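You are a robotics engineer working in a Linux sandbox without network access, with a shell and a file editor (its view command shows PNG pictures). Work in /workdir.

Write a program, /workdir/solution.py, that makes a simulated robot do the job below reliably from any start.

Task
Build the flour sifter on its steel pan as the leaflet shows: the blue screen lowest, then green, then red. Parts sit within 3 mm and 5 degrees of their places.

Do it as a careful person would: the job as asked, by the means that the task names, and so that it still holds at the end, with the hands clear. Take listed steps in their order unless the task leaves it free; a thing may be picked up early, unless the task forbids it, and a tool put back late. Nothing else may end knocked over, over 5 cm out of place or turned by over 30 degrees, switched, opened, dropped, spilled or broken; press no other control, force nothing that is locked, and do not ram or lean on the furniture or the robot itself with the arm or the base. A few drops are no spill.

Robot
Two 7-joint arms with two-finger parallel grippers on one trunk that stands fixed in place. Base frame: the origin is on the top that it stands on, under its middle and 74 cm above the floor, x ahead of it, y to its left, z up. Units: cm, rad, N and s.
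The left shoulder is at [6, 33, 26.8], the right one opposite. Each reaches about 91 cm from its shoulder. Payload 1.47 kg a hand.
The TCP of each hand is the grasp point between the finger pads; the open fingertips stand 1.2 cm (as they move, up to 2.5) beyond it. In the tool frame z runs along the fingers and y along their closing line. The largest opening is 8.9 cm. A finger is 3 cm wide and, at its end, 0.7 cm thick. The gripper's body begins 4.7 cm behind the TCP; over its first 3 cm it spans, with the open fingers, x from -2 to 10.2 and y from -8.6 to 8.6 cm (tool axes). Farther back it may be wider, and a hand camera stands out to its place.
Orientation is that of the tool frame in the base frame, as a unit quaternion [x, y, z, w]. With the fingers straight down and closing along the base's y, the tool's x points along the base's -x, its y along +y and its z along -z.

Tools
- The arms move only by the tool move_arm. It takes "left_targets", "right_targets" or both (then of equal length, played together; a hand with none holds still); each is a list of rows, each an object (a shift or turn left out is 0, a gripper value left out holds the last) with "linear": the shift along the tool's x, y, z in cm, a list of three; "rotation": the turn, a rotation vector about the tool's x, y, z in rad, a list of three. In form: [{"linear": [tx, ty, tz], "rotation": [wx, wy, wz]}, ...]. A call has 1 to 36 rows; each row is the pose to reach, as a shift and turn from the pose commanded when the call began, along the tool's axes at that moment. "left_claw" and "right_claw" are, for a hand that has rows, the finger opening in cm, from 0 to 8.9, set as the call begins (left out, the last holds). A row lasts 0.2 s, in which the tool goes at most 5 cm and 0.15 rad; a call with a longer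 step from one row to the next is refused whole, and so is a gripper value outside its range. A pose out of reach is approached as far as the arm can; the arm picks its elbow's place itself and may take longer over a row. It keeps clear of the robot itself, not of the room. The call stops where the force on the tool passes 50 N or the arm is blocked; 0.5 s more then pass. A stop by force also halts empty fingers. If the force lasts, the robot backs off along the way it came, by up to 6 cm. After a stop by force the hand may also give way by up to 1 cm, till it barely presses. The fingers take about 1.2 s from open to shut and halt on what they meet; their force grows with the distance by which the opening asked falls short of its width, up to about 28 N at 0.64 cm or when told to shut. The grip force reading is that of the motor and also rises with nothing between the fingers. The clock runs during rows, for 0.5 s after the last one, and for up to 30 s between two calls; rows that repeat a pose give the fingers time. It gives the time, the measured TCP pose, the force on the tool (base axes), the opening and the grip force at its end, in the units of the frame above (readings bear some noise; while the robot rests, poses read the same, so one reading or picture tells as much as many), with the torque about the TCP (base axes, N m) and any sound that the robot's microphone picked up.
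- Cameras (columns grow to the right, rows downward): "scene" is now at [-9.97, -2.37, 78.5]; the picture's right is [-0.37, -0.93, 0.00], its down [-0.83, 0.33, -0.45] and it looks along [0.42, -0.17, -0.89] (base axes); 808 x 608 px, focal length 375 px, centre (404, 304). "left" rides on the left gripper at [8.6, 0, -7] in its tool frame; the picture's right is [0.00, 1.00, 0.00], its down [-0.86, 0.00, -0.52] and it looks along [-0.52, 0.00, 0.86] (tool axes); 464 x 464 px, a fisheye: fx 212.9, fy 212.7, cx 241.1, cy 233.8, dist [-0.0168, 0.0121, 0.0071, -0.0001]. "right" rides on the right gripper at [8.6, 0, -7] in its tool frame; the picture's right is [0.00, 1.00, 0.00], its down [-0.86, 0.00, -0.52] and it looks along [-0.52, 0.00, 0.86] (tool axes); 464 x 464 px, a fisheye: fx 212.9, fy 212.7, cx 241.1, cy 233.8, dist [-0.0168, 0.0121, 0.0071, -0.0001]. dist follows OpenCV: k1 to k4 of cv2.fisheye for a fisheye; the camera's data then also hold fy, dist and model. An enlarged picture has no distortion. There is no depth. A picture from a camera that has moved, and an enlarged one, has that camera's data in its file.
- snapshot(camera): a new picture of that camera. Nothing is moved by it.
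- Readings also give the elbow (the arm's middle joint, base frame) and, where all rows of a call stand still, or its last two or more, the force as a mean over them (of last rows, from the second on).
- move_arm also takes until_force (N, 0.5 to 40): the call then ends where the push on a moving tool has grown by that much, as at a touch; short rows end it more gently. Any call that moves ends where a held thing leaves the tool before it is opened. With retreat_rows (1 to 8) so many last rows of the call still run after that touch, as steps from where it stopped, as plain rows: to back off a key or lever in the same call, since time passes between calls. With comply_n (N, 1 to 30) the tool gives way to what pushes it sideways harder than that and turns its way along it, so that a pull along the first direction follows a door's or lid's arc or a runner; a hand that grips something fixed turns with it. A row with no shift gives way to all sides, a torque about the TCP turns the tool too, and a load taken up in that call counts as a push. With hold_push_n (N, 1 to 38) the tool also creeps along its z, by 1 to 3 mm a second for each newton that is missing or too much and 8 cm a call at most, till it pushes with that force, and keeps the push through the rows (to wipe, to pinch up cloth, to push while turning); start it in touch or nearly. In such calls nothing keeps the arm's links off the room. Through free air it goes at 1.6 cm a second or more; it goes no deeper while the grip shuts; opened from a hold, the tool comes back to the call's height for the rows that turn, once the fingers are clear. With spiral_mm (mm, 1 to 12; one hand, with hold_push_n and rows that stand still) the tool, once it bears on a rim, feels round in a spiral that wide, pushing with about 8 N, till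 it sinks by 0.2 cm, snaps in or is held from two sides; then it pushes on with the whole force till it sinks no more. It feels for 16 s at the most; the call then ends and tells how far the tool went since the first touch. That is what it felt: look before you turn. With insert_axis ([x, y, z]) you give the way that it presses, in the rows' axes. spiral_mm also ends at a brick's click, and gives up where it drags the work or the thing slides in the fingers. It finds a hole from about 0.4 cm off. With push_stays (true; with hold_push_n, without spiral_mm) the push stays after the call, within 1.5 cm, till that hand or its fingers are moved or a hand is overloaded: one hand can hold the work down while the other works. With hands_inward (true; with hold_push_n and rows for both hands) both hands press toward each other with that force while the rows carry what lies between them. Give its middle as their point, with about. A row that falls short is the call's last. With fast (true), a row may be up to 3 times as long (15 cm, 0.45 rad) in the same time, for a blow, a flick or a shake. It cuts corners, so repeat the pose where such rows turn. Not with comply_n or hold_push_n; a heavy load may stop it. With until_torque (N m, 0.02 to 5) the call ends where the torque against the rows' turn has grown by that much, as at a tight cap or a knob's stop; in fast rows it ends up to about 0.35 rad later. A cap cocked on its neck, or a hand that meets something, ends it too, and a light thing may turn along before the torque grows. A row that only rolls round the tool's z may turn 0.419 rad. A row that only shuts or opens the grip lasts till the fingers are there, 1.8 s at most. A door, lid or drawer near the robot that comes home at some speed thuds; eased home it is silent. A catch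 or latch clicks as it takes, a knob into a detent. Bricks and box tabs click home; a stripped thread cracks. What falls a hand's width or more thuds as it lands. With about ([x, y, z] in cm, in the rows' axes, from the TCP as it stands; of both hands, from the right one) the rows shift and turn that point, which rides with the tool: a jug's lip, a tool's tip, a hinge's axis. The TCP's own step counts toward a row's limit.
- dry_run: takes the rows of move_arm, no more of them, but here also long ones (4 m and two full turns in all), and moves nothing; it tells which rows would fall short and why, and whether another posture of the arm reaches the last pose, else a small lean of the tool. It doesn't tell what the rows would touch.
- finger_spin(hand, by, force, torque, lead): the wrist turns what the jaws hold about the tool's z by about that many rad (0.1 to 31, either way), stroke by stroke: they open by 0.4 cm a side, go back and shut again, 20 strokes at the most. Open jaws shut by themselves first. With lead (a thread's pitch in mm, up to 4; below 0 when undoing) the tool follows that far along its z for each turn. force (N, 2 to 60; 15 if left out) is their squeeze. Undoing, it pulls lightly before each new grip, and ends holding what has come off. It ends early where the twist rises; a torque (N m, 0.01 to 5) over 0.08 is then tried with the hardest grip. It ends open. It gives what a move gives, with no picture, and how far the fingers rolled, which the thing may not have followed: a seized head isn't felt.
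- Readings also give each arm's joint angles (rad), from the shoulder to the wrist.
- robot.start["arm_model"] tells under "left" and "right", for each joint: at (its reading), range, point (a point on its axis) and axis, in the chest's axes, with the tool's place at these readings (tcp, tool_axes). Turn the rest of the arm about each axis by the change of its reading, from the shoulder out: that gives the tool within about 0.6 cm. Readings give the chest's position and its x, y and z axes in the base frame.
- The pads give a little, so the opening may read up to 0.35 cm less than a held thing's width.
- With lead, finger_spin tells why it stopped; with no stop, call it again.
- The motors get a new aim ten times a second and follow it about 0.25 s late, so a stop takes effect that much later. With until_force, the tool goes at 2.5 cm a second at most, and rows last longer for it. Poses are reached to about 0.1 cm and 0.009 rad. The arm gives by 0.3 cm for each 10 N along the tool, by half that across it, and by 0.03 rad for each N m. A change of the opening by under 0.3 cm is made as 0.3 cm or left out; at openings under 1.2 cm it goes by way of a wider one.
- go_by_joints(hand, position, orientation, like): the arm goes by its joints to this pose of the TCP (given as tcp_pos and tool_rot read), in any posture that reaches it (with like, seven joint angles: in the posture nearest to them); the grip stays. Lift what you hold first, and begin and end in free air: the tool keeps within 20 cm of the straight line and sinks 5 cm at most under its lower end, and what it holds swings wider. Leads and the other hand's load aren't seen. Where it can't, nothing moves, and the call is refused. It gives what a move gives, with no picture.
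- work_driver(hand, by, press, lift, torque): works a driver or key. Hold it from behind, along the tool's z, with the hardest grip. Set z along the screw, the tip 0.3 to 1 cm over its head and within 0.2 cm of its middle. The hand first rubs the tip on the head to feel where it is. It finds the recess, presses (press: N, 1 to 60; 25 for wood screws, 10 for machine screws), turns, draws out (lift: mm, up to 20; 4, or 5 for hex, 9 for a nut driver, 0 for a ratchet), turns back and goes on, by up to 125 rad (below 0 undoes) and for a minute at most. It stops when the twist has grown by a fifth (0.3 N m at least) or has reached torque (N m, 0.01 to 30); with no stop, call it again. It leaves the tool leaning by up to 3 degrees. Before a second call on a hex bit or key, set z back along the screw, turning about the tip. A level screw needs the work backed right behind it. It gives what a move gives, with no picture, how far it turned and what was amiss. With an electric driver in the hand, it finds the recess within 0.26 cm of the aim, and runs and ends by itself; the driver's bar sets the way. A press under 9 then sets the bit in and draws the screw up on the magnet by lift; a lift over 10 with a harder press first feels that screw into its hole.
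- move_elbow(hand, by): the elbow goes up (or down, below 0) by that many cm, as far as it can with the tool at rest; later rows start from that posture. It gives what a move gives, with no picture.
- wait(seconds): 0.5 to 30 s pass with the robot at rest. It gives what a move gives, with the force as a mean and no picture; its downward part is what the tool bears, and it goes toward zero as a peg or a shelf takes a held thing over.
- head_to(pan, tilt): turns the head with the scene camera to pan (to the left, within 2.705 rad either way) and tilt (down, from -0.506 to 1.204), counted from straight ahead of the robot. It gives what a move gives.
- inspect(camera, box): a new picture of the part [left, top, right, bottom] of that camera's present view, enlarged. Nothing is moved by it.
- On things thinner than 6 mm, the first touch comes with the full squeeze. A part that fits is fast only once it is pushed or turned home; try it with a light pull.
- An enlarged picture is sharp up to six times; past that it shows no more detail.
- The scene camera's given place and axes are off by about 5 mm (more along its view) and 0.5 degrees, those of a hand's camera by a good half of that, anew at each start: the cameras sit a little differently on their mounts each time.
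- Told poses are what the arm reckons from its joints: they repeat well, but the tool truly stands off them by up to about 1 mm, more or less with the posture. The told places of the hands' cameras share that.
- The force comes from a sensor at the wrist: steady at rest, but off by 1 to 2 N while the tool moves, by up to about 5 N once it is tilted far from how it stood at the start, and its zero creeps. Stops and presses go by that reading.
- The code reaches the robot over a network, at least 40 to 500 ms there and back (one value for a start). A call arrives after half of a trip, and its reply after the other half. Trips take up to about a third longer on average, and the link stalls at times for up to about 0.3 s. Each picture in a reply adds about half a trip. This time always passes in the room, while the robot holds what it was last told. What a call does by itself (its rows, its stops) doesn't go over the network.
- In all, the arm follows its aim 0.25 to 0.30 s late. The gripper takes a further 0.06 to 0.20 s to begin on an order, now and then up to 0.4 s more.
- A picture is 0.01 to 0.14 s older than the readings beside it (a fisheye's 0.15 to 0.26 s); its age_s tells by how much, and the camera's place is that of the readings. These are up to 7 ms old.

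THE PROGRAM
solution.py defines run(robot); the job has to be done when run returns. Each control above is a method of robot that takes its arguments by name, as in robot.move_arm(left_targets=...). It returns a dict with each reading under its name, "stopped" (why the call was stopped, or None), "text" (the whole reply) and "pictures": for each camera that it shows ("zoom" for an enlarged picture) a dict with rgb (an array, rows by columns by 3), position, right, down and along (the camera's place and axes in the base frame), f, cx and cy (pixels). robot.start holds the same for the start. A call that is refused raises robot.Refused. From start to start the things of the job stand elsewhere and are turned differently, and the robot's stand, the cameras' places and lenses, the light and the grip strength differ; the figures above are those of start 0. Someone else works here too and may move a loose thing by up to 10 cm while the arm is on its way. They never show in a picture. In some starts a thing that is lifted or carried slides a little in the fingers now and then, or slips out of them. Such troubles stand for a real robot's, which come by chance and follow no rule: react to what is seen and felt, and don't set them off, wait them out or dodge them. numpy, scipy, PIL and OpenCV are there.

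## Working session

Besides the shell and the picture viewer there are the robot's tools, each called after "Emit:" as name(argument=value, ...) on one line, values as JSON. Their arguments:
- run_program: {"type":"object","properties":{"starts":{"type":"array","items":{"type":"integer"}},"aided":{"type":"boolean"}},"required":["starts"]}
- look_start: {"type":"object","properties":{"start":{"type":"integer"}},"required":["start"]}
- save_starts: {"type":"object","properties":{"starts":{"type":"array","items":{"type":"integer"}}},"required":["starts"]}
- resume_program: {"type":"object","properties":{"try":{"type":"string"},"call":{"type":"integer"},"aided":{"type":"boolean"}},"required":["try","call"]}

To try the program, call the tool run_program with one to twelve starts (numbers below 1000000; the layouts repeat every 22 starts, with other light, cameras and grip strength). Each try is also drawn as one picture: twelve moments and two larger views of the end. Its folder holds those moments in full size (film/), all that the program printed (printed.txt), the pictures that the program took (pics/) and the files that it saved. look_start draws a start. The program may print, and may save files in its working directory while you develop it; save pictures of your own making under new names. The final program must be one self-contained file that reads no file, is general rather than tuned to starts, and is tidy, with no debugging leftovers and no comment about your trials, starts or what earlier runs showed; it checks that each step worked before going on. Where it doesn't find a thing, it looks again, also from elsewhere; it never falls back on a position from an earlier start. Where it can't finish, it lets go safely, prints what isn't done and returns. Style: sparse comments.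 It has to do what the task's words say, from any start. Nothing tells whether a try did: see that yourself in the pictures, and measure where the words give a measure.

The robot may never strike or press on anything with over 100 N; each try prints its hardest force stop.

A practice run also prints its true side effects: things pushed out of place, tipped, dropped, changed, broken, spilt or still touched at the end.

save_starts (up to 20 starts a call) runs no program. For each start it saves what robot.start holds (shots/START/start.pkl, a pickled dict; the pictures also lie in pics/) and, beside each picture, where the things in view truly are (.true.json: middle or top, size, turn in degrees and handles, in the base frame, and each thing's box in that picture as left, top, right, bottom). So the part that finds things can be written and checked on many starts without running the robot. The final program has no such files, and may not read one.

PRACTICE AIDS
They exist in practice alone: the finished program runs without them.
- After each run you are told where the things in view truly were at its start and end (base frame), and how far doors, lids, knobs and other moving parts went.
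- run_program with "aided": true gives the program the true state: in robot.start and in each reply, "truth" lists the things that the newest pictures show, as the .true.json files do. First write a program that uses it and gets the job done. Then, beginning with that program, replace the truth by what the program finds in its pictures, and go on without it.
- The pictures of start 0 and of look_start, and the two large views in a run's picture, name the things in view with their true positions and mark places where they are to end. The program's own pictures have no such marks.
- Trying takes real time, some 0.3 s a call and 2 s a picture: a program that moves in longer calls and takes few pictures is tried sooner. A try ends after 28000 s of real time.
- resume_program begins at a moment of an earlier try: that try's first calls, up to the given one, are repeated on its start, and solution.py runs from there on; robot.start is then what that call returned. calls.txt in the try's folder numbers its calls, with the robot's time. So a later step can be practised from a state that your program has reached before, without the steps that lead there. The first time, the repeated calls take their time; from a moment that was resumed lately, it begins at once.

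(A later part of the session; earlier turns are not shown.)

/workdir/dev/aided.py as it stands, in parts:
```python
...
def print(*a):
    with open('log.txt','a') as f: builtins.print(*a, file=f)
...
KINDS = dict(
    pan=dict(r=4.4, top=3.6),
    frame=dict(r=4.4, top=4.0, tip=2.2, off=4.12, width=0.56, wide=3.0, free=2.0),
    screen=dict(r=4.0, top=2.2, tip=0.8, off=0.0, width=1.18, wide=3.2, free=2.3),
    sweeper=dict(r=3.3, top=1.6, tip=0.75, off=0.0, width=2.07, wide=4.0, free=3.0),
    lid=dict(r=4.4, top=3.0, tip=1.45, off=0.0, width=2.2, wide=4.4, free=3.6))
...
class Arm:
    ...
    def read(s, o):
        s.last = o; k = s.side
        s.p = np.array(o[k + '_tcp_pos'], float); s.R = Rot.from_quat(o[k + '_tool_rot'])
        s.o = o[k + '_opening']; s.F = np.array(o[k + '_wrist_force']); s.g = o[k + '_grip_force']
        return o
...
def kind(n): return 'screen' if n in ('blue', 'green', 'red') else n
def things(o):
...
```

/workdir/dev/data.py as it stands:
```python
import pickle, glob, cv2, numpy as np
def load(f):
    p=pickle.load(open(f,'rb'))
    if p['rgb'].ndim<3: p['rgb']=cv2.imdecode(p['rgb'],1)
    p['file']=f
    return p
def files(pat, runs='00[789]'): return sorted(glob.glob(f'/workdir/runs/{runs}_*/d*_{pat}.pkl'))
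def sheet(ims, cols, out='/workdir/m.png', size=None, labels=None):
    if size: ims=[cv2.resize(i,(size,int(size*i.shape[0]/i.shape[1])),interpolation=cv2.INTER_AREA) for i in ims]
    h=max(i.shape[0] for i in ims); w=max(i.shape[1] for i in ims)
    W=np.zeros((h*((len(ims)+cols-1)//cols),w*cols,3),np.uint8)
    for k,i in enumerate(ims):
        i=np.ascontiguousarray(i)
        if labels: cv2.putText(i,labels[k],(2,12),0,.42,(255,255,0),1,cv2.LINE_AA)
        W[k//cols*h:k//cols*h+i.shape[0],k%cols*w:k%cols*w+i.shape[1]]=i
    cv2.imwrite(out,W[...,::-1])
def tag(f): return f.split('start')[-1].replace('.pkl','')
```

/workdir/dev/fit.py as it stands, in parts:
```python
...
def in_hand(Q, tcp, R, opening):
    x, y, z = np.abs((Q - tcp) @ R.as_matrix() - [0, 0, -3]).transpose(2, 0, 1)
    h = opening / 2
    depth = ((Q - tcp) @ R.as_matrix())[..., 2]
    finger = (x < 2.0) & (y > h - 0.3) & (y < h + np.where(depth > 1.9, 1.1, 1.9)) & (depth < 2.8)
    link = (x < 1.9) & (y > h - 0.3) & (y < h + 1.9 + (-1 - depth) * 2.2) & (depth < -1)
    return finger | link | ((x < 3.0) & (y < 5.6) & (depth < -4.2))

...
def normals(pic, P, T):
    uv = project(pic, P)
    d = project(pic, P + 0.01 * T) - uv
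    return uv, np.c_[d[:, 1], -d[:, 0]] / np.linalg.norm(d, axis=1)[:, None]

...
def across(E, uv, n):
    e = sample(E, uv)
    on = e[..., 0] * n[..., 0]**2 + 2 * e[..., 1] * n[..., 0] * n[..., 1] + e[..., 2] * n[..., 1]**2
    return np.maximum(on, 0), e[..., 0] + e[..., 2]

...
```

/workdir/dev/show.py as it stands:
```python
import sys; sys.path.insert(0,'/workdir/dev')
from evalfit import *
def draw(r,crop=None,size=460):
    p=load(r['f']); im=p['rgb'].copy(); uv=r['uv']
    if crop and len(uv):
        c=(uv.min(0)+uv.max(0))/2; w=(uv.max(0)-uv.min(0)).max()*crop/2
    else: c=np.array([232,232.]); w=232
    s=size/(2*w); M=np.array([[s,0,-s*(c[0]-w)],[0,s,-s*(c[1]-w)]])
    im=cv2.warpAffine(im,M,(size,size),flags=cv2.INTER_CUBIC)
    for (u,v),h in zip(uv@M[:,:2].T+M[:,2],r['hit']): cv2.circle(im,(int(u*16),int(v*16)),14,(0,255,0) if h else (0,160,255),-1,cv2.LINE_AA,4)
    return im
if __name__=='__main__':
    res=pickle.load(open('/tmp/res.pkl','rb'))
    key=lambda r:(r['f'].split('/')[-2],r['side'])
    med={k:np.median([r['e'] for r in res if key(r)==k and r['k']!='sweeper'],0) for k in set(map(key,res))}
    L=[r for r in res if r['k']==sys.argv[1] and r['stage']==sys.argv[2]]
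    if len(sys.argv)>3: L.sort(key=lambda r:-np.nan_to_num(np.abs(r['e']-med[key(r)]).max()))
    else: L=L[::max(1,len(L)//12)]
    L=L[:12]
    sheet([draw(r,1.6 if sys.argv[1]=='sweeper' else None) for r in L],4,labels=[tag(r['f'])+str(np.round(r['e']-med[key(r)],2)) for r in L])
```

View /workdir/m.png

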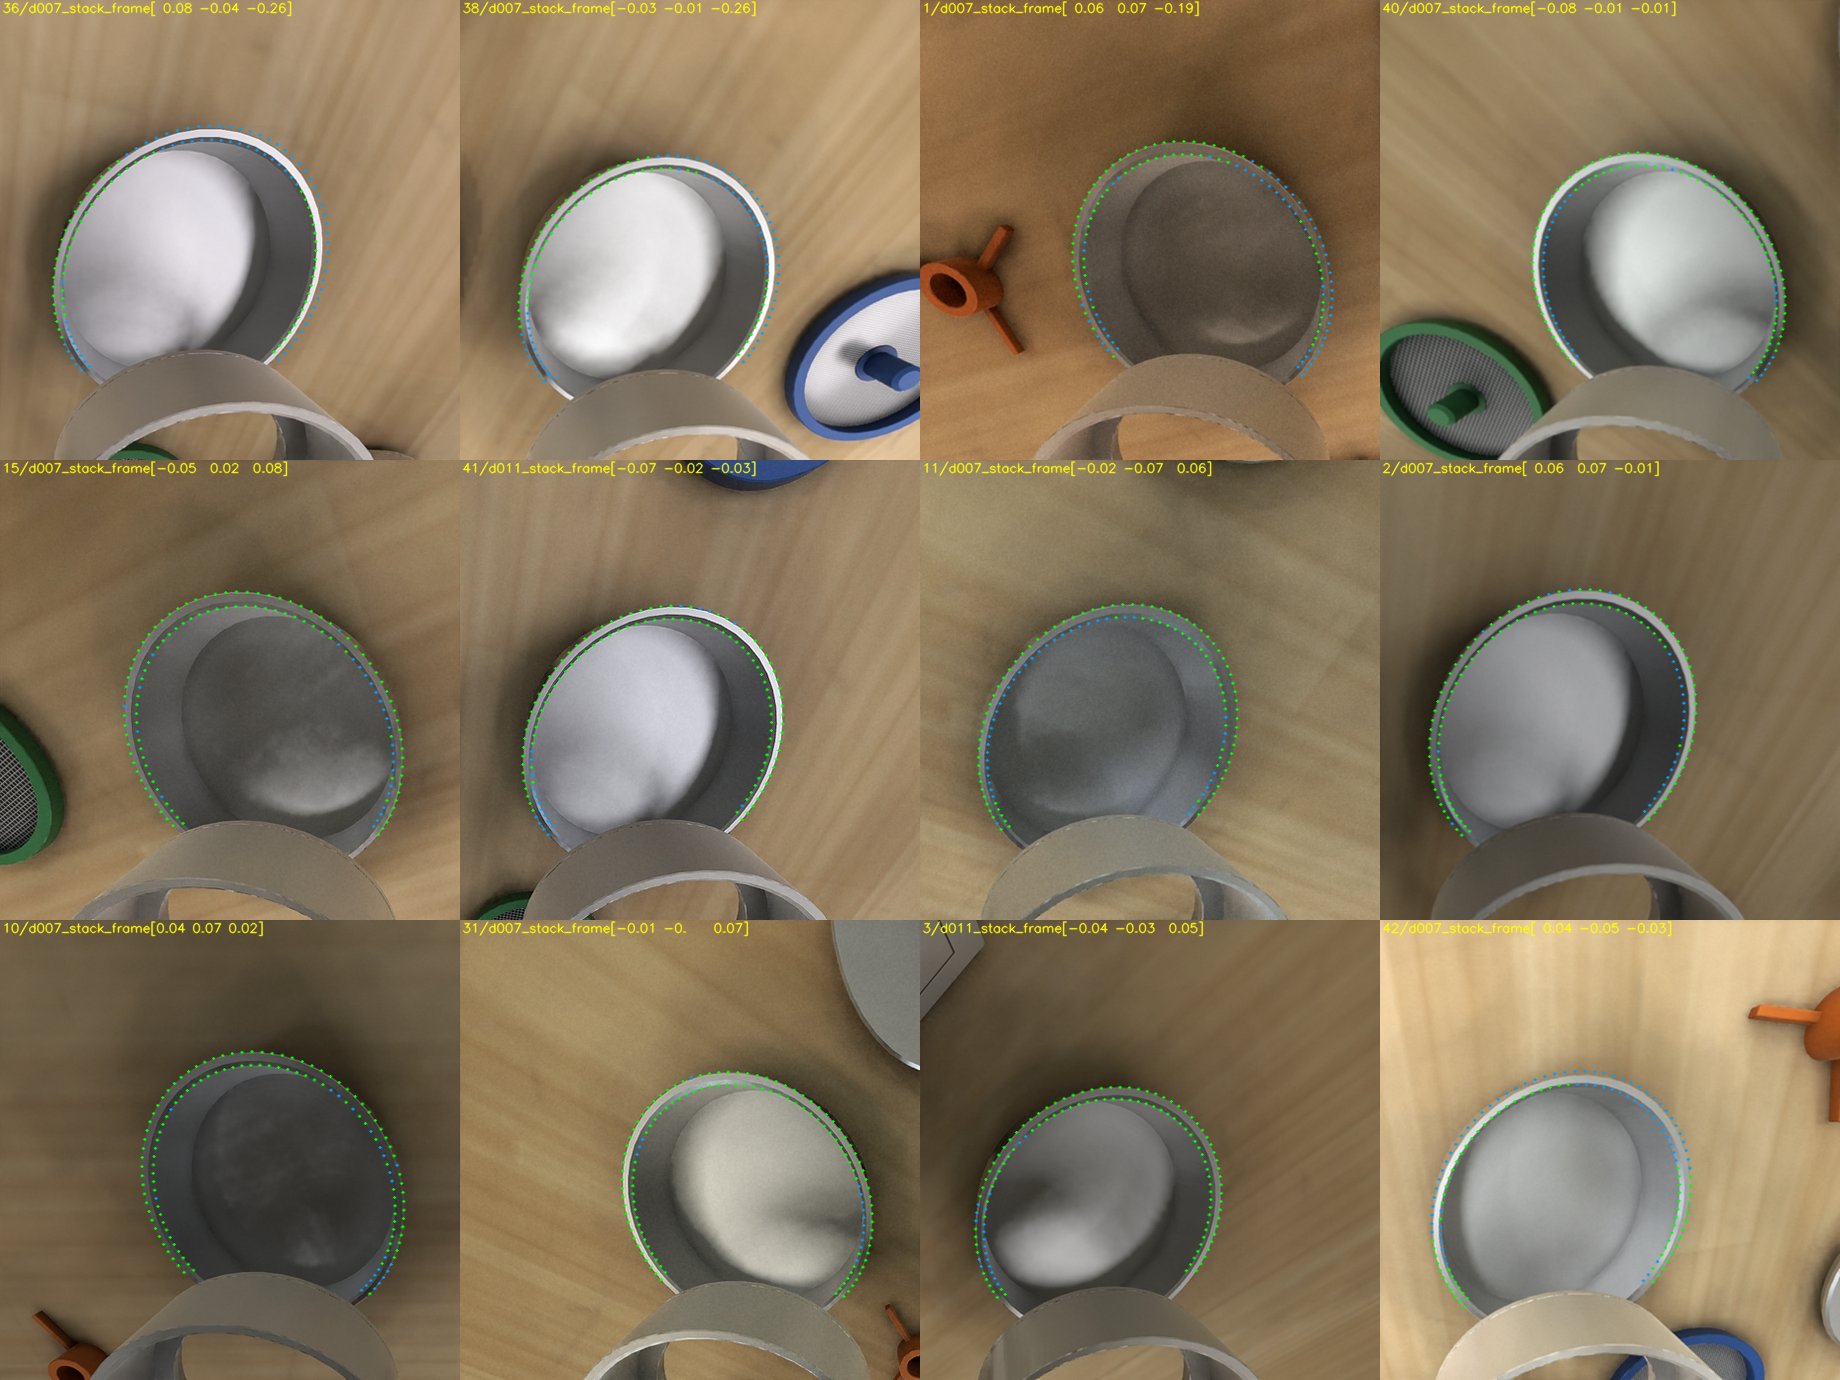

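View /workdir/m2.png

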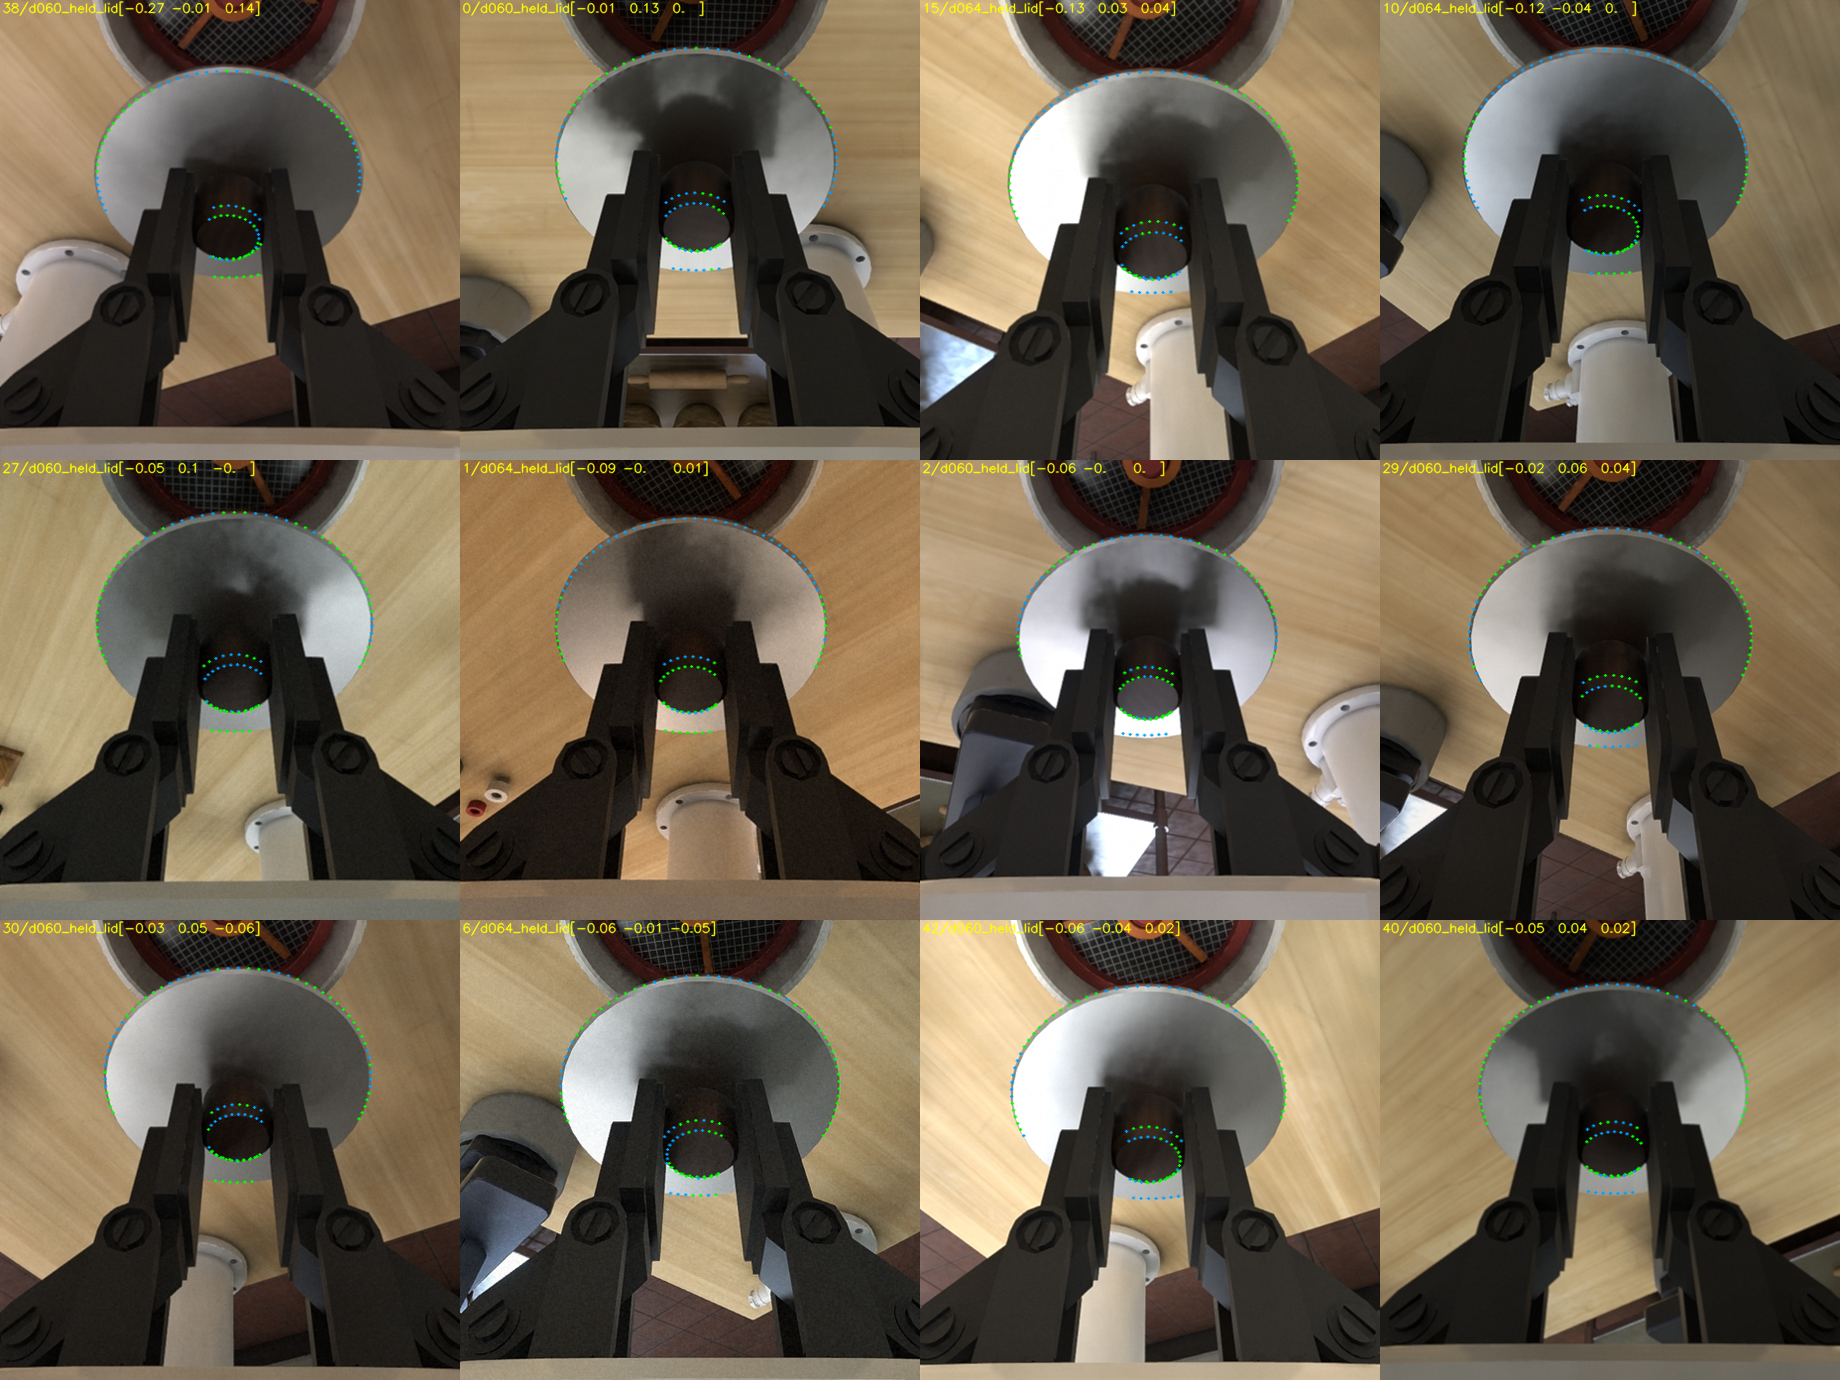

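```bash
cd /workdir/dev; cat > prof.py <<'E'
from evalfit import *
res=pickle.load(open('/tmp/res.pkl','rb'))
key=lambda r:(r['f'].split('/')[-2],r['side'])
med={k:np.median([r['e'] for r in res if key(r)==k and r['k']!='sweeper'],0) for k in set(map(key,res))}
def prof(k,rr,zz,stages,n=40):
    L=[r for r in res if r['k']==k and r['stage'] in stages and np.abs(r['e']-med[key(r)]).max()<(.1 if k!='sweeper' else .3)]
    L=L[::max(1,len(L)//n)]
    acc=0;cnt=0
    a=np.linspace(0,2*np.pi,48,endpoint=False)
    Rr,Z,A=np.meshgrid(rr,zz,a)
    P=np.stack([Rr*np.cos(A),Rr*np.sin(A),Z],-1); T=np.stack([-np.sin(A),np.cos(A),0*A],-1)
    for r in L:
        p=load(r['f']); c=r['at']
        f=cv2.GaussianBlur(p['rgb'].astype(np.float32),(0,0),.7); m=cv2.GaussianBlur(f,(0,0),8)+8
        gx,gy=cv2.Sobel(f,-1,1,0)/m/8,cv2.Sobel(f,-1,0,1)/m/8
        E=np.dstack([(gx*gx).sum(2),(gx*gy).sum(2),(gy*gy).sum(2)])
        uv,nn=normals(p,(c+P).reshape(-1,3),T.reshape(-1,3))
        on,wh=across(E,uv.reshape(-1,48,2),nn.reshape(-1,48,2))
        s=np.sqrt(on/(on+.05**2))*(on/(wh+1e-9))**3
        acc=acc+s.mean(1).reshape(len(zz),len(rr)); cnt+=1
    acc/=cnt
    from scipy.ndimage import maximum_filter
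    pk=np.argwhere((acc==maximum_filter(acc,5))&(acc>.45*acc.max()))
    print(k,cnt,[(round(rr[j],2),round(zz[i],2),round(float(acc[i,j]),2)) for i,j in sorted(pk,key=lambda t:-acc[tuple(t)])[:8]])
    im=cv2.applyColorMap((255*(acc-acc.min())/(acc.max()-acc.min())).astype(np.uint8)[::-1],cv2.COLORMAP_INFERNO)[...,::-1]
    return cv2.resize(im,None,fx=3,fy=3,interpolation=0)
ar=lambda a,b:np.arange(a,b,.02)
ims=[prof('pan',ar(3,5),ar(-.2,4.2),('stack',)),prof('frame',ar(3,5),ar(-.2,4.2),('stack','look','held')),prof('screen',ar(3,5),ar(-.2,2.6),('look','held')),prof('screen',ar(.1,1.5),ar(-.2,2.6),('look','stack')),
prof('sweeper',ar(.1,1.5),ar(-.2,2.2),('look','held')),prof('lid',ar(3.4,5),ar(-.2,1.6),('look','held')),prof('lid',ar(.1,1.5),ar(.4,3.4),('look','held'))]
sheet(ims,7)
E
python prof.py 2>/dev/null | sed 's/np.float64//g'
```

```text
pan 18 [((4.38), (3.56), 0.71), ((4.18), (3.62), 0.68), ((4.08), (3.54), 0.61), ((4.1), (4.06), 0.6), ((4.4), (3.06), 0.6), ((4.06), (0.7), 0.59), ((4.2), (-0.18), 0.53), ((4.18), (0.02), 0.53)]
frame 43 [((4.1), (3.9), 0.77), ((4.4), (3.98), 0.72), ((4.18), (4.04), 0.62), ((3.36), (1.02), 0.55), ((3.48), (0.18), 0.52), ((3.38), (0.74), 0.52), ((4.38), (0.62), 0.52), ((4.42), (0.72), 0.51)]
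screen 56 [((3.96), (0.96), 0.77), ((3.5), (0.9), 0.77), ((4.0), (0.24), 0.56), ((3.88), (-0.16), 0.46), ((3.82), (0.48), 0.39), ((3.38), (0.52), 0.39), ((3.64), (1.36), 0.37), ((3.04), (1.58), 0.37)]
screen 53 [((0.44), (2.26), 0.78), ((0.58), (2.04), 0.73), ((0.86), (0.38), 0.56), ((0.62), (0.48), 0.5), ((0.68), (1.18), 0.38)]
sweeper 57 [((0.66), (1.6), 0.93), ((1.04), (1.6), 0.83), ((0.88), (1.32), 0.47), ((1.04), (-0.0), 0.45), ((0.84), (1.86), 0.43)]
lid 34 [((4.38), (0.88), 0.82), ((4.28), (1.02), 0.79)]
lid 34 [((0.9), (3.04), 0.81), ((1.08), (2.8), 0.8), ((1.08), (1.38), 0.43)]
```

View /workdir/m.png

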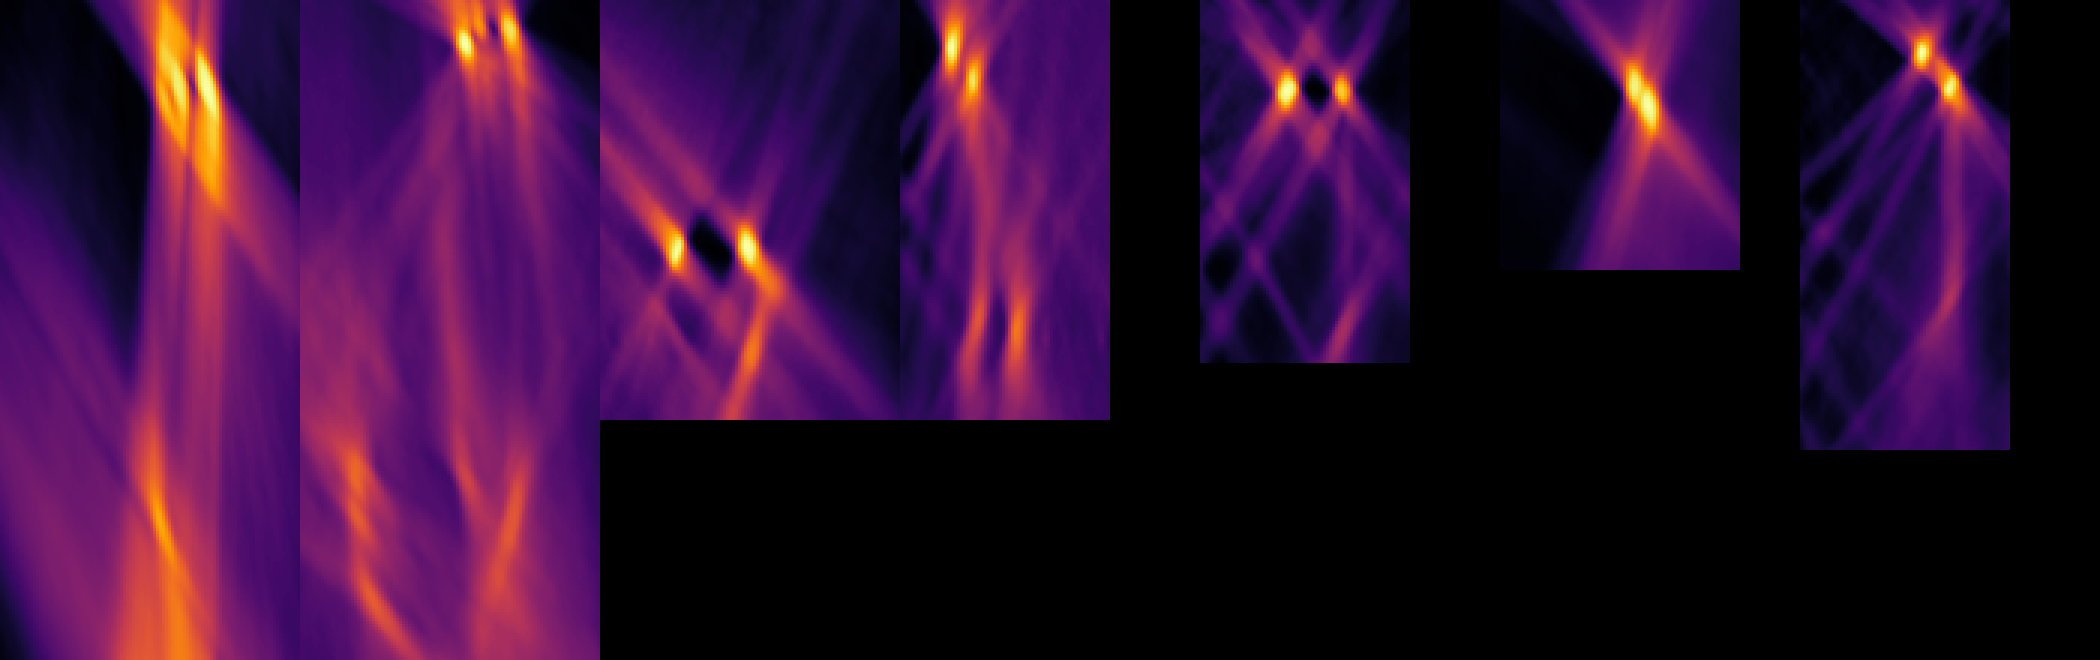

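```bash
cd /workdir/dev; cat > vis.py <<'E'
import cv2
import numpy as np
from scipy.spatial.transform import Rotation

UP = np.array([0.0, 0.0, 1.0])
EDGES = dict(
    pan=[(4.39, 3.58), (4.19, 3.6), (4.09, 3.5)],
    frame=[(4.4, 3.98), (4.2, 4.0), (4.1, 3.9), (3.38, 1.0), (4.4, 0.7)],
    screen=[(3.97, 0.93), (3.5, 0.9), (4.0, 0.15), (0.88, 0.36), (0.59, 2.03), (0.45, 2.2)],
    sweeper=[(1.04, 1.6), (0.67, 1.6), (1.04, 0.0)],
    lid=[(4.39, 0.88), (4.29, 1.0), (1.09, 2.8), (0.9, 3.02)])
SOLIDS = dict(
    pan=[(4.15, 4.35, 0, 3.5)],
    frame=[(4.15, 4.35, 0.7, 3.9)],
    screen=[(3.55, 3.93, 0, 0.87), (0, 0.52, 0, 2.05)],
    sweeper=[(0.72, 1.0, 0, 1.56)],
    lid=[(0, 4.25, 0, 0.85), (0, 1.02, 0, 2.8)])
TONES = np.float32([[1 / 3, 1 / 3, 1 / 3], [1, 0, -1], [-0.5, 1, -0.5]])


def project(pic, points):
    d = np.asarray(points, float) - pic['position']
    x, y, z = d @ pic['right'], d @ pic['down'], d @ pic['along']
    if pic.get('model') == 'fisheye':
        r = np.hypot(x, y)
        t = np.arctan2(r, z)
        scale = t * np.polyval([*pic['dist'][::-1], 1], t * t) / np.maximum(r, 1e-9)
    else:
        scale = 1 / np.maximum(z, 1e-3)
    return np.stack([pic['cx'] + pic['f'] * x * scale, pic['cy'] + pic.get('fy', pic['f']) * y * scale], -1)


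def sample(image, uv):
    uv = np.clip(uv, -1e4, 1e4).astype(np.float32)
    return cv2.remap(image, uv[..., 0], uv[..., 1], cv2.INTER_LINEAR)


def blur(image, sigma):
    return cv2.GaussianBlur(image.astype(np.float32), (0, 0), sigma)


def circle(radius, height, n):
    a = np.linspace(0, 2 * np.pi, n, endpoint=False)
    return np.c_[radius * np.cos(a), radius * np.sin(a), np.full(n, height)]


def grid(*axes):
    return np.stack(np.meshgrid(*axes, indexing='ij'), -1).reshape(-1, len(axes))


def steps(reach, step):
    n = int(np.ceil(reach / step - 1e-6))
    return np.arange(-n, n + 1) * step


def in_solids(points, solids):
    r, z = np.hypot(points[..., 0], points[..., 1]), points[..., 2]
    return np.any([(r >= a) & (r <= b) & (z > c) & (z < d) for a, b, c, d in solids], axis=0)


def edge_field(rgb, sigma, grey):
    image = blur(rgb, sigma)
    level = (blur(image, 4 * sigma) + 8) * 8 / sigma
    mix = TONES.T * np.float32([grey, 1.3, 1.3])
    gx, gy = (cv2.Sobel(image, -1, *d) / level @ mix for d in ((1, 0), (0, 1)))
    return np.dstack([(gx * gx).sum(2), (gx * gy).sum(2), (gy * gy).sum(2)])


def edge_at(field, uv, normal):
    """Strength of the edge across `normal`, and how well it runs that way."""
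    e = sample(field, uv)
    u, v = normal[..., 0], normal[..., 1]
    across = np.maximum(e[..., 0] * u * u + 2 * e[..., 1] * u * v + e[..., 2] * v * v, 0)
    return np.sqrt(across), (across / (e[..., 0] + e[..., 2] + 1e-9)) ** 3


def outline(pic, kind, at, hides):
    rings = [circle(r, z, 96 if r > 2 or kind == 'sweeper' else 32) for r, z in EDGES[kind]]
    ring = np.concatenate([np.full(len(c), i) for i, c in enumerate(rings)])
    points = np.vstack(rings)
    rays = points[:, None] + (pic['position'] - at - points)[:, None] * np.linspace(0.004, 0.85, 150)[:, None]
    uv = project(pic, at + points)
    seen = ~(in_solids(rays, SOLIDS[kind]) | hides(at + rays, at)).any(1)
    seen &= (uv > 6).all(1) & (uv < np.array(pic['rgb'].shape[1::-1]) - 7).all(1)
    along = project(pic, at + points + 0.01 * np.cross(UP, points)) - uv
    normal = along[:, ::-1] * [1, -1] / np.linalg.norm(along, axis=1)[:, None]
    return points[seen], normal[seen], ring[seen]


def measure(pic, kind, guess, span, depth, hides, grey=None):
    """Fits an upright part's circular edges; gives the middle of its foot and the share of edges found."""
    at = np.array(guess, float)
    scale = pic['f'] / np.linalg.norm(at - pic['position'])
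    sight = (at - pic['position']) / (at - pic['position'])[2]
    basis = np.array([[1, 0, 0], [0, 1, 0], sight])
    grey = 0.35 if kind == 'screen' else 1.0
    points, normal, _ = outline(pic, kind, at, hides)
    if len(points) < 40:
        return dict(at=at, score=0.0, uv=np.zeros((0, 2)), hit=[])
    field = edge_field(pic['rgb'], max(1.5, 0.05 * scale), grey)
    votes = []
    places = at + grid(steps(depth, 0.3), steps(span, 0.1), steps(span, 0.1))[:, ::-1] @ basis
    for some in np.array_split(places, len(places) // 1000 + 1):
        strength, aligned = edge_at(field, project(pic, some[:, None] + points[::3]), normal[::3])
        votes.append((strength / np.hypot(strength, 0.05) * aligned).mean(1))
    at = places[np.concatenate(votes).argmax()]

    field = edge_field(pic['rgb'], max(0.8, 0.016 * scale), grey)
    line = steps(0.45, 0.01)
    for shifts in (grid(steps(0.21, 0.03), steps(0.21, 0.03), steps(0.48, 0.06)) @ basis, np.zeros((1, 3))):
        points, normal, ring = outline(pic, kind, at, hides)
        if len(points) < 40:
            return dict(at=at, score=0.0, uv=np.zeros((0, 2)), hit=[])
        uv = project(pic, at + points)
        gain = np.stack([((project(pic, at + points + 0.01 * e) - uv) * normal).sum(1) for e in np.eye(3)], 1) * 100 / scale
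        strength, aligned = edge_at(field, uv[:, None] + normal[:, None] * line[:, None] * scale, normal[:, None])
        strength = cv2.GaussianBlur(strength, (0, 1), 1.5)
        peaks = (strength > np.roll(strength, 1, 1)) & (strength > np.roll(strength, -1, 1))
        peaks = peaks * aligned * strength ** 2 / (strength ** 2 + 0.015 ** 2)
        near = peaks @ np.exp(-0.5 * ((line[:, None] - line) / 0.025) ** 2)
        index = np.clip(np.rint(shifts @ gain.T * 100).astype(int) + len(line) // 2, 0, len(line) - 1)
        shift = shifts[near[np.arange(len(points)), index].sum(1).argmax()]
        for _ in range(8):
            weight = peaks * np.exp(-0.5 * ((line - (gain @ shift)[:, None]) / 0.025) ** 2)
            shift = np.linalg.solve(gain.T @ (gain * weight.sum(1)[:, None]) + 0.01 * np.eye(3), gain.T @ (weight @ line))
        at = at + shift
    return dict(at=at, score=weight.sum(1).mean(), uv=project(pic, at + points), hit=weight.sum(1) > .3, ring=ring, points=points, gain=gain,
                w=weight.sum(1), off=(weight @ line) / (weight.sum(1) + 1e-9) - gain @ shift)
E
cat > ev2.py <<'E'
import sys,time; sys.path.insert(0,'/workdir/dev')
import os; os.environ['OMP_NUM_THREADS']='1'; os.environ['OPENBLAS_NUM_THREADS']='1'
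from data import *
from aided import things, kind, KINDS
from fit import in_hand
import vis
from vis import *
Rot=Rotation
cv2.setNumThreads(1)
np.set_printoptions(precision=3,suppress=True,linewidth=200)
def one(f):
    rng=np.random.default_rng(len(f)+sum(map(ord,f)))
    p=load(f); stage,name=f[:-4].split('_')[-2:]; R=Rot.from_quat(p['quat']); T=things(p); hid=[]
    hand=lambda Q,c: in_hand(Q,p['tcp'],R,p['opening'])
    if stage=='look': near=p['P']; names=[name]; hid=[hand]
    elif stage in('held','lift'): near=p['tcp']+R.apply(p['hold']); names=[name]; hid=[hand] if name!='sweeper' else []
    else:
        top=p['top']
        if stage=='stack':
            names=['blue','green','red'] if name=='sweeper' else ['pan'] if top<4 else ['frame']
            K=KINDS[kind(name)]; hc=p['tcp']+R.apply(p['hold'])
            hid=[hand,lambda Q,c: in_solids(Q-hc,[(0,K['r']+.4,-.3,K['top'])])]
        else: names=[name]; hid=[hand]
        k=kind(names[0]); near=np.r_[p['P'][:2],top-dict(pan=3.6,frame=4,screen=3,sweeper=2.6,lid=3)[k]]
        if k in('screen','sweeper'): hid.append(lambda Q,c: in_solids(Q-np.r_[c[:2],0],[(4.05,4.5,0,top+.1)]))
    m=[t for t in T if t[0] in names and np.linalg.norm(t[1]-near)<1.2]
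    if not m: return None
    k=kind(names[0]); true=m[0][1]
    r=measure(p,k,true+np.r_[rng.uniform(-.4,.4,2),0],1.2,.6,lambda Q,c: np.any([h(Q,c) for h in hid]+[np.zeros(Q.shape[:2],bool)],axis=0))
    r.update(f=f,stage=stage,k=k,name=name,e=R.inv().apply(r['at']-true),side=p['side'],R=R)
    return r
key=lambda r:(r['f'].split('/')[-2],r['side'])
def offsets(res): return {k:np.median([r['e'] for r in res if key(r)==k and r['k']!='sweeper'] or [np.zeros(3)],0) for k in set(map(key,res))}
def calib(res):
    med=offsets(res)
    for k in EDGES:
        n=len(EDGES[k]); H=np.eye(2*n)*20; g=np.zeros(2*n); rs=np.zeros(n); rn=np.zeros(n)
        for r in res:
            if r['k']!=k or 'gain' not in r: continue
            e=r['R'].apply(r['e']-med[key(r)])
            if np.abs(e).max()>.35: continue
            G=r['gain']; P=r['points']; rad=P*[1,1,0]/np.hypot(P[:,0],P[:,1])[:,None]
            B=np.zeros((len(P),2*n)); i=np.arange(len(P)); B[i,2*r['ring']]=(G*rad).sum(1); B[i,2*r['ring']+1]=G[:,2]
            w=r['w']/.02**2/8; Hxx=G.T@(G*w[:,None])+np.eye(3)/.06**2; Hxb=G.T@(B*w[:,None]); gx=G.T@(w*r['off'])-e/.06**2
            H+=B.T@(B*w[:,None])-Hxb.T@np.linalg.solve(Hxx,Hxb); g+=B.T@(w*r['off'])-Hxb.T@np.linalg.solve(Hxx,gx)
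            np.add.at(rs,r['ring'],r['w']); np.add.at(rn,r['ring'],1)
        d=np.linalg.solve(H,g).reshape(-1,2)
        print(f'    {k}=',[tuple(map(float,v)) for v in np.round(np.array(EDGES[k])+d,3)],np.round(rs/rn,2))
if __name__=='__main__':
    from multiprocessing import Pool
    fs=[f for f in files('*_*') if 'lift' not in f]
    t=time.time(); res=[r for r in Pool(2).map(one,fs) if r]; print(len(res),time.time()-t)
    pickle.dump(res,open('/tmp/res.pkl','wb')); med=offsets(res)
    for st in ('look','held','stack','after'):
        for k in EDGES:
            L=[r for r in res if r['stage']==st and r['k']==k]
            if not L: continue
            e=np.array([r['e']-med[key(r)] for r in L]); s=np.array([r['score'] for r in L]); bad=np.abs(e).max(1)>.25
            print(st,k,len(L),'bad',bad.sum(),'mean',e[~bad].mean(0),'std',e[~bad].std(0),'score %.2f min %.2f'%(np.median(s),s[~bad].min()),[(tag(r['f']),float(round(r['score'],2))) for r,b in zip(L,bad) if b][:3])
    calib(res)
E
python ev2.py
```

```text
845 32.68713736534119
look frame 64 bad 0 mean [-0.015 -0.005  0.031] std [0.042 0.057 0.038] score 0.69 min 0.56 []
look screen 64 bad 0 mean [ 0.008  0.002 -0.006] std [0.056 0.052 0.041] score 0.57 min 0.49 []
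look sweeper 65 bad 0 mean [-0.063  0.002  0.097] std [0.074 0.074 0.064] score 0.77 min 0.71 []
look lid 22 bad 0 mean [ 0.019 -0.012 -0.032] std [0.059 0.051 0.033] score 0.71 min 0.67 []
held frame 63 bad 0 mean [-0.028  0.    -0.008] std [0.051 0.062 0.063] score 0.61 min 0.44 []
held screen 63 bad 0 mean [-0.002  0.006 -0.032] std [0.036 0.043 0.045] score 0.60 min 0.52 []
held sweeper 63 bad 4 mean [-0.105  0.008  0.083] std [0.075 0.074 0.054] score 0.69 min 0.53 [('1/d022_held_sweeper', 0.73), ('15/d018_held_sweeper', 0.69), ('15/d058_held_sweeper', 0.75)]
held lid 21 bad 0 mean [-0.012  0.015 -0.025] std [0.024 0.039 0.04 ] score 0.65 min 0.53 []
stack pan 21 bad 0 mean [-0.    -0.002  0.001] std [0.035 0.035 0.031] score 0.81 min 0.61 []
stack frame 126 bad 0 mean [-0.004  0.002  0.03 ] std [0.044 0.047 0.037] score 0.59 min 0.39 []
stack screen 63 bad 1 mean [ 0.048 -0.001 -0.076] std [0.042 0.051 0.044] score 0.46 min 0.35 [('29/d055_stack_sweeper', 0.0)]
after frame 63 bad 0 mean [-0.018  0.001  0.02 ] std [0.05  0.052 0.045] score 0.63 min 0.51 []
after screen 63 bad 0 mean [ 0.013  0.002 -0.026] std [0.049 0.047 0.05 ] score 0.57 min 0.47 []
after sweeper 63 bad 5 mean [ 0.011 -0.007 -0.004] std [0.079 0.085 0.101] score 0.67 min 0.40 [('1/d060_after_sweeper', 0.63), ('17/d056_after_sweeper', 0.7), ('26/d038_after_sweeper', 0.39)]
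after lid 21 bad 0 mean [ 0.01  -0.009 -0.026] std [0.043 0.048 0.048] score 0.67 min 0.61 []
    pan= [(4.387, 3.585), (4.188, 3.605), (4.089, 3.508)] [0.82 0.84 0.7 ]
    frame= [(4.39, 3.996), (4.189, 4.014), (4.086, 3.908), (3.371, 1.009), (4.4, 0.74)] [0.77 0.5  0.82 0.4  0.56]
    screen= [(3.988, 0.919), (3.497, 0.913), (4.013, 0.181), (0.89, 0.361), (0.597, 2.057), (0.442, 2.221)] [0.62 0.48 0.66 0.59 0.55 0.39]
    sweeper= [(1.036, 1.605), (0.665, 1.607), (1.039, 0.03)] [0.73 0.73 0.63]
    lid= [(4.392, 0.889), (4.293, 1.033), (1.092, 2.817), (0.901, 3.032)] [0.65 0.76 0.72 0.54]
```

```bash
cd /workdir/dev; python - <<'E'
import re
s=open('vis.py').read()
a=s.index('EDGES = dict('); b=s.index('SOLIDS')
s=s[:a]+'''EDGES = dict(
    pan=[(4.39, 3.59), (4.19, 3.6), (4.09, 3.51)],
    frame=[(4.39, 3.99), (4.19, 4.01), (4.09, 3.9), (3.37, 1.0), (4.4, 0.74)],
    screen=[(3.99, 0.91), (3.495, 0.91), (4.01, 0.18), (0.89, 0.36), (0.6, 2.05), (0.44, 2.21)],
    sweeper=[(1.035, 1.6), (0.665, 1.6), (1.04, 0.02)],
    lid=[(4.39, 0.88), (4.29, 1.02), (1.09, 2.81), (0.9, 3.02)])
'''+s[b:]
open('vis.py','w').write(s)
E
python ev2.py; sed -i 's/from evalfit import \*/from ev2 import */' show.py; python show.py sweeper after bad 2>/dev/null
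```

```text
845 33.02928805351257
look frame 64 bad 0 mean [-0.002 -0.004  0.013] std [0.042 0.057 0.035] score 0.70 min 0.58 []
look screen 64 bad 0 mean [0.009 0.003 0.006] std [0.057 0.052 0.038] score 0.67 min 0.58 []
look sweeper 65 bad 0 mean [-0.025  0.003  0.028] std [0.074 0.074 0.06 ] score 0.78 min 0.72 []
look lid 22 bad 0 mean [ 0.014 -0.012 -0.018] std [0.061 0.051 0.036] score 0.73 min 0.67 []
held frame 63 bad 0 mean [-0.019  0.003 -0.009] std [0.05  0.067 0.066] score 0.61 min 0.44 []
held screen 63 bad 0 mean [-0.012  0.007 -0.008] std [0.036 0.043 0.043] score 0.65 min 0.58 []
held sweeper 63 bad 0 mean [-0.069  0.007  0.04 ] std [0.08  0.074 0.054] score 0.69 min 0.53 []
held lid 21 bad 0 mean [-0.014  0.016 -0.018] std [0.022 0.038 0.039] score 0.68 min 0.57 []
stack pan 21 bad 0 mean [-0.006  0.     0.013] std [0.034 0.033 0.029] score 0.81 min 0.61 []
stack frame 126 bad 0 mean [-0.001  0.003  0.011] std [0.044 0.046 0.034] score 0.60 min 0.41 []
stack screen 63 bad 1 mean [ 0.024  0.    -0.011] std [0.04  0.05  0.042] score 0.48 min 0.38 [('29/d055_stack_sweeper', 0.0)]
after frame 63 bad 0 mean [-0.005  0.002 -0.   ] std [0.05  0.051 0.044] score 0.65 min 0.52 []
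after screen 63 bad 0 mean [ 0.007  0.003 -0.001] std [0.046 0.047 0.047] score 0.64 min 0.56 []
after sweeper 63 bad 7 mean [ 0.045 -0.008 -0.066] std [0.081 0.086 0.1  ] score 0.67 min 0.41 [('1/d060_after_sweeper', 0.64), ('17/d056_after_sweeper', 0.69), ('6/d060_after_sweeper', 0.7)]
after lid 21 bad 0 mean [ 0.007 -0.009 -0.014] std [0.043 0.048 0.045] score 0.68 min 0.62 []
    pan= [(4.382, 3.595), (4.184, 3.613), (4.085, 3.518)] [0.82 0.84 0.7 ]
    frame= [(4.387, 3.999), (4.185, 4.018), (4.083, 3.909), (3.368, 1.001), (4.401, 0.758)] [0.78 0.5  0.84 0.41 0.6 ]
    screen= [(4.0, 0.892), (3.49, 0.909), (4.013, 0.187), (0.894, 0.345), (0.6, 2.054), (0.437, 2.214)] [0.74 0.51 0.58 0.68 0.62 0.44]
    sweeper= [(1.035, 1.607), (0.664, 1.608), (1.041, 0.037)] [0.73 0.73 0.63]
    lid= [(4.39, 0.89), (4.291, 1.04), (1.092, 2.821), (0.899, 3.03)] [0.67 0.78 0.72 0.55]
```

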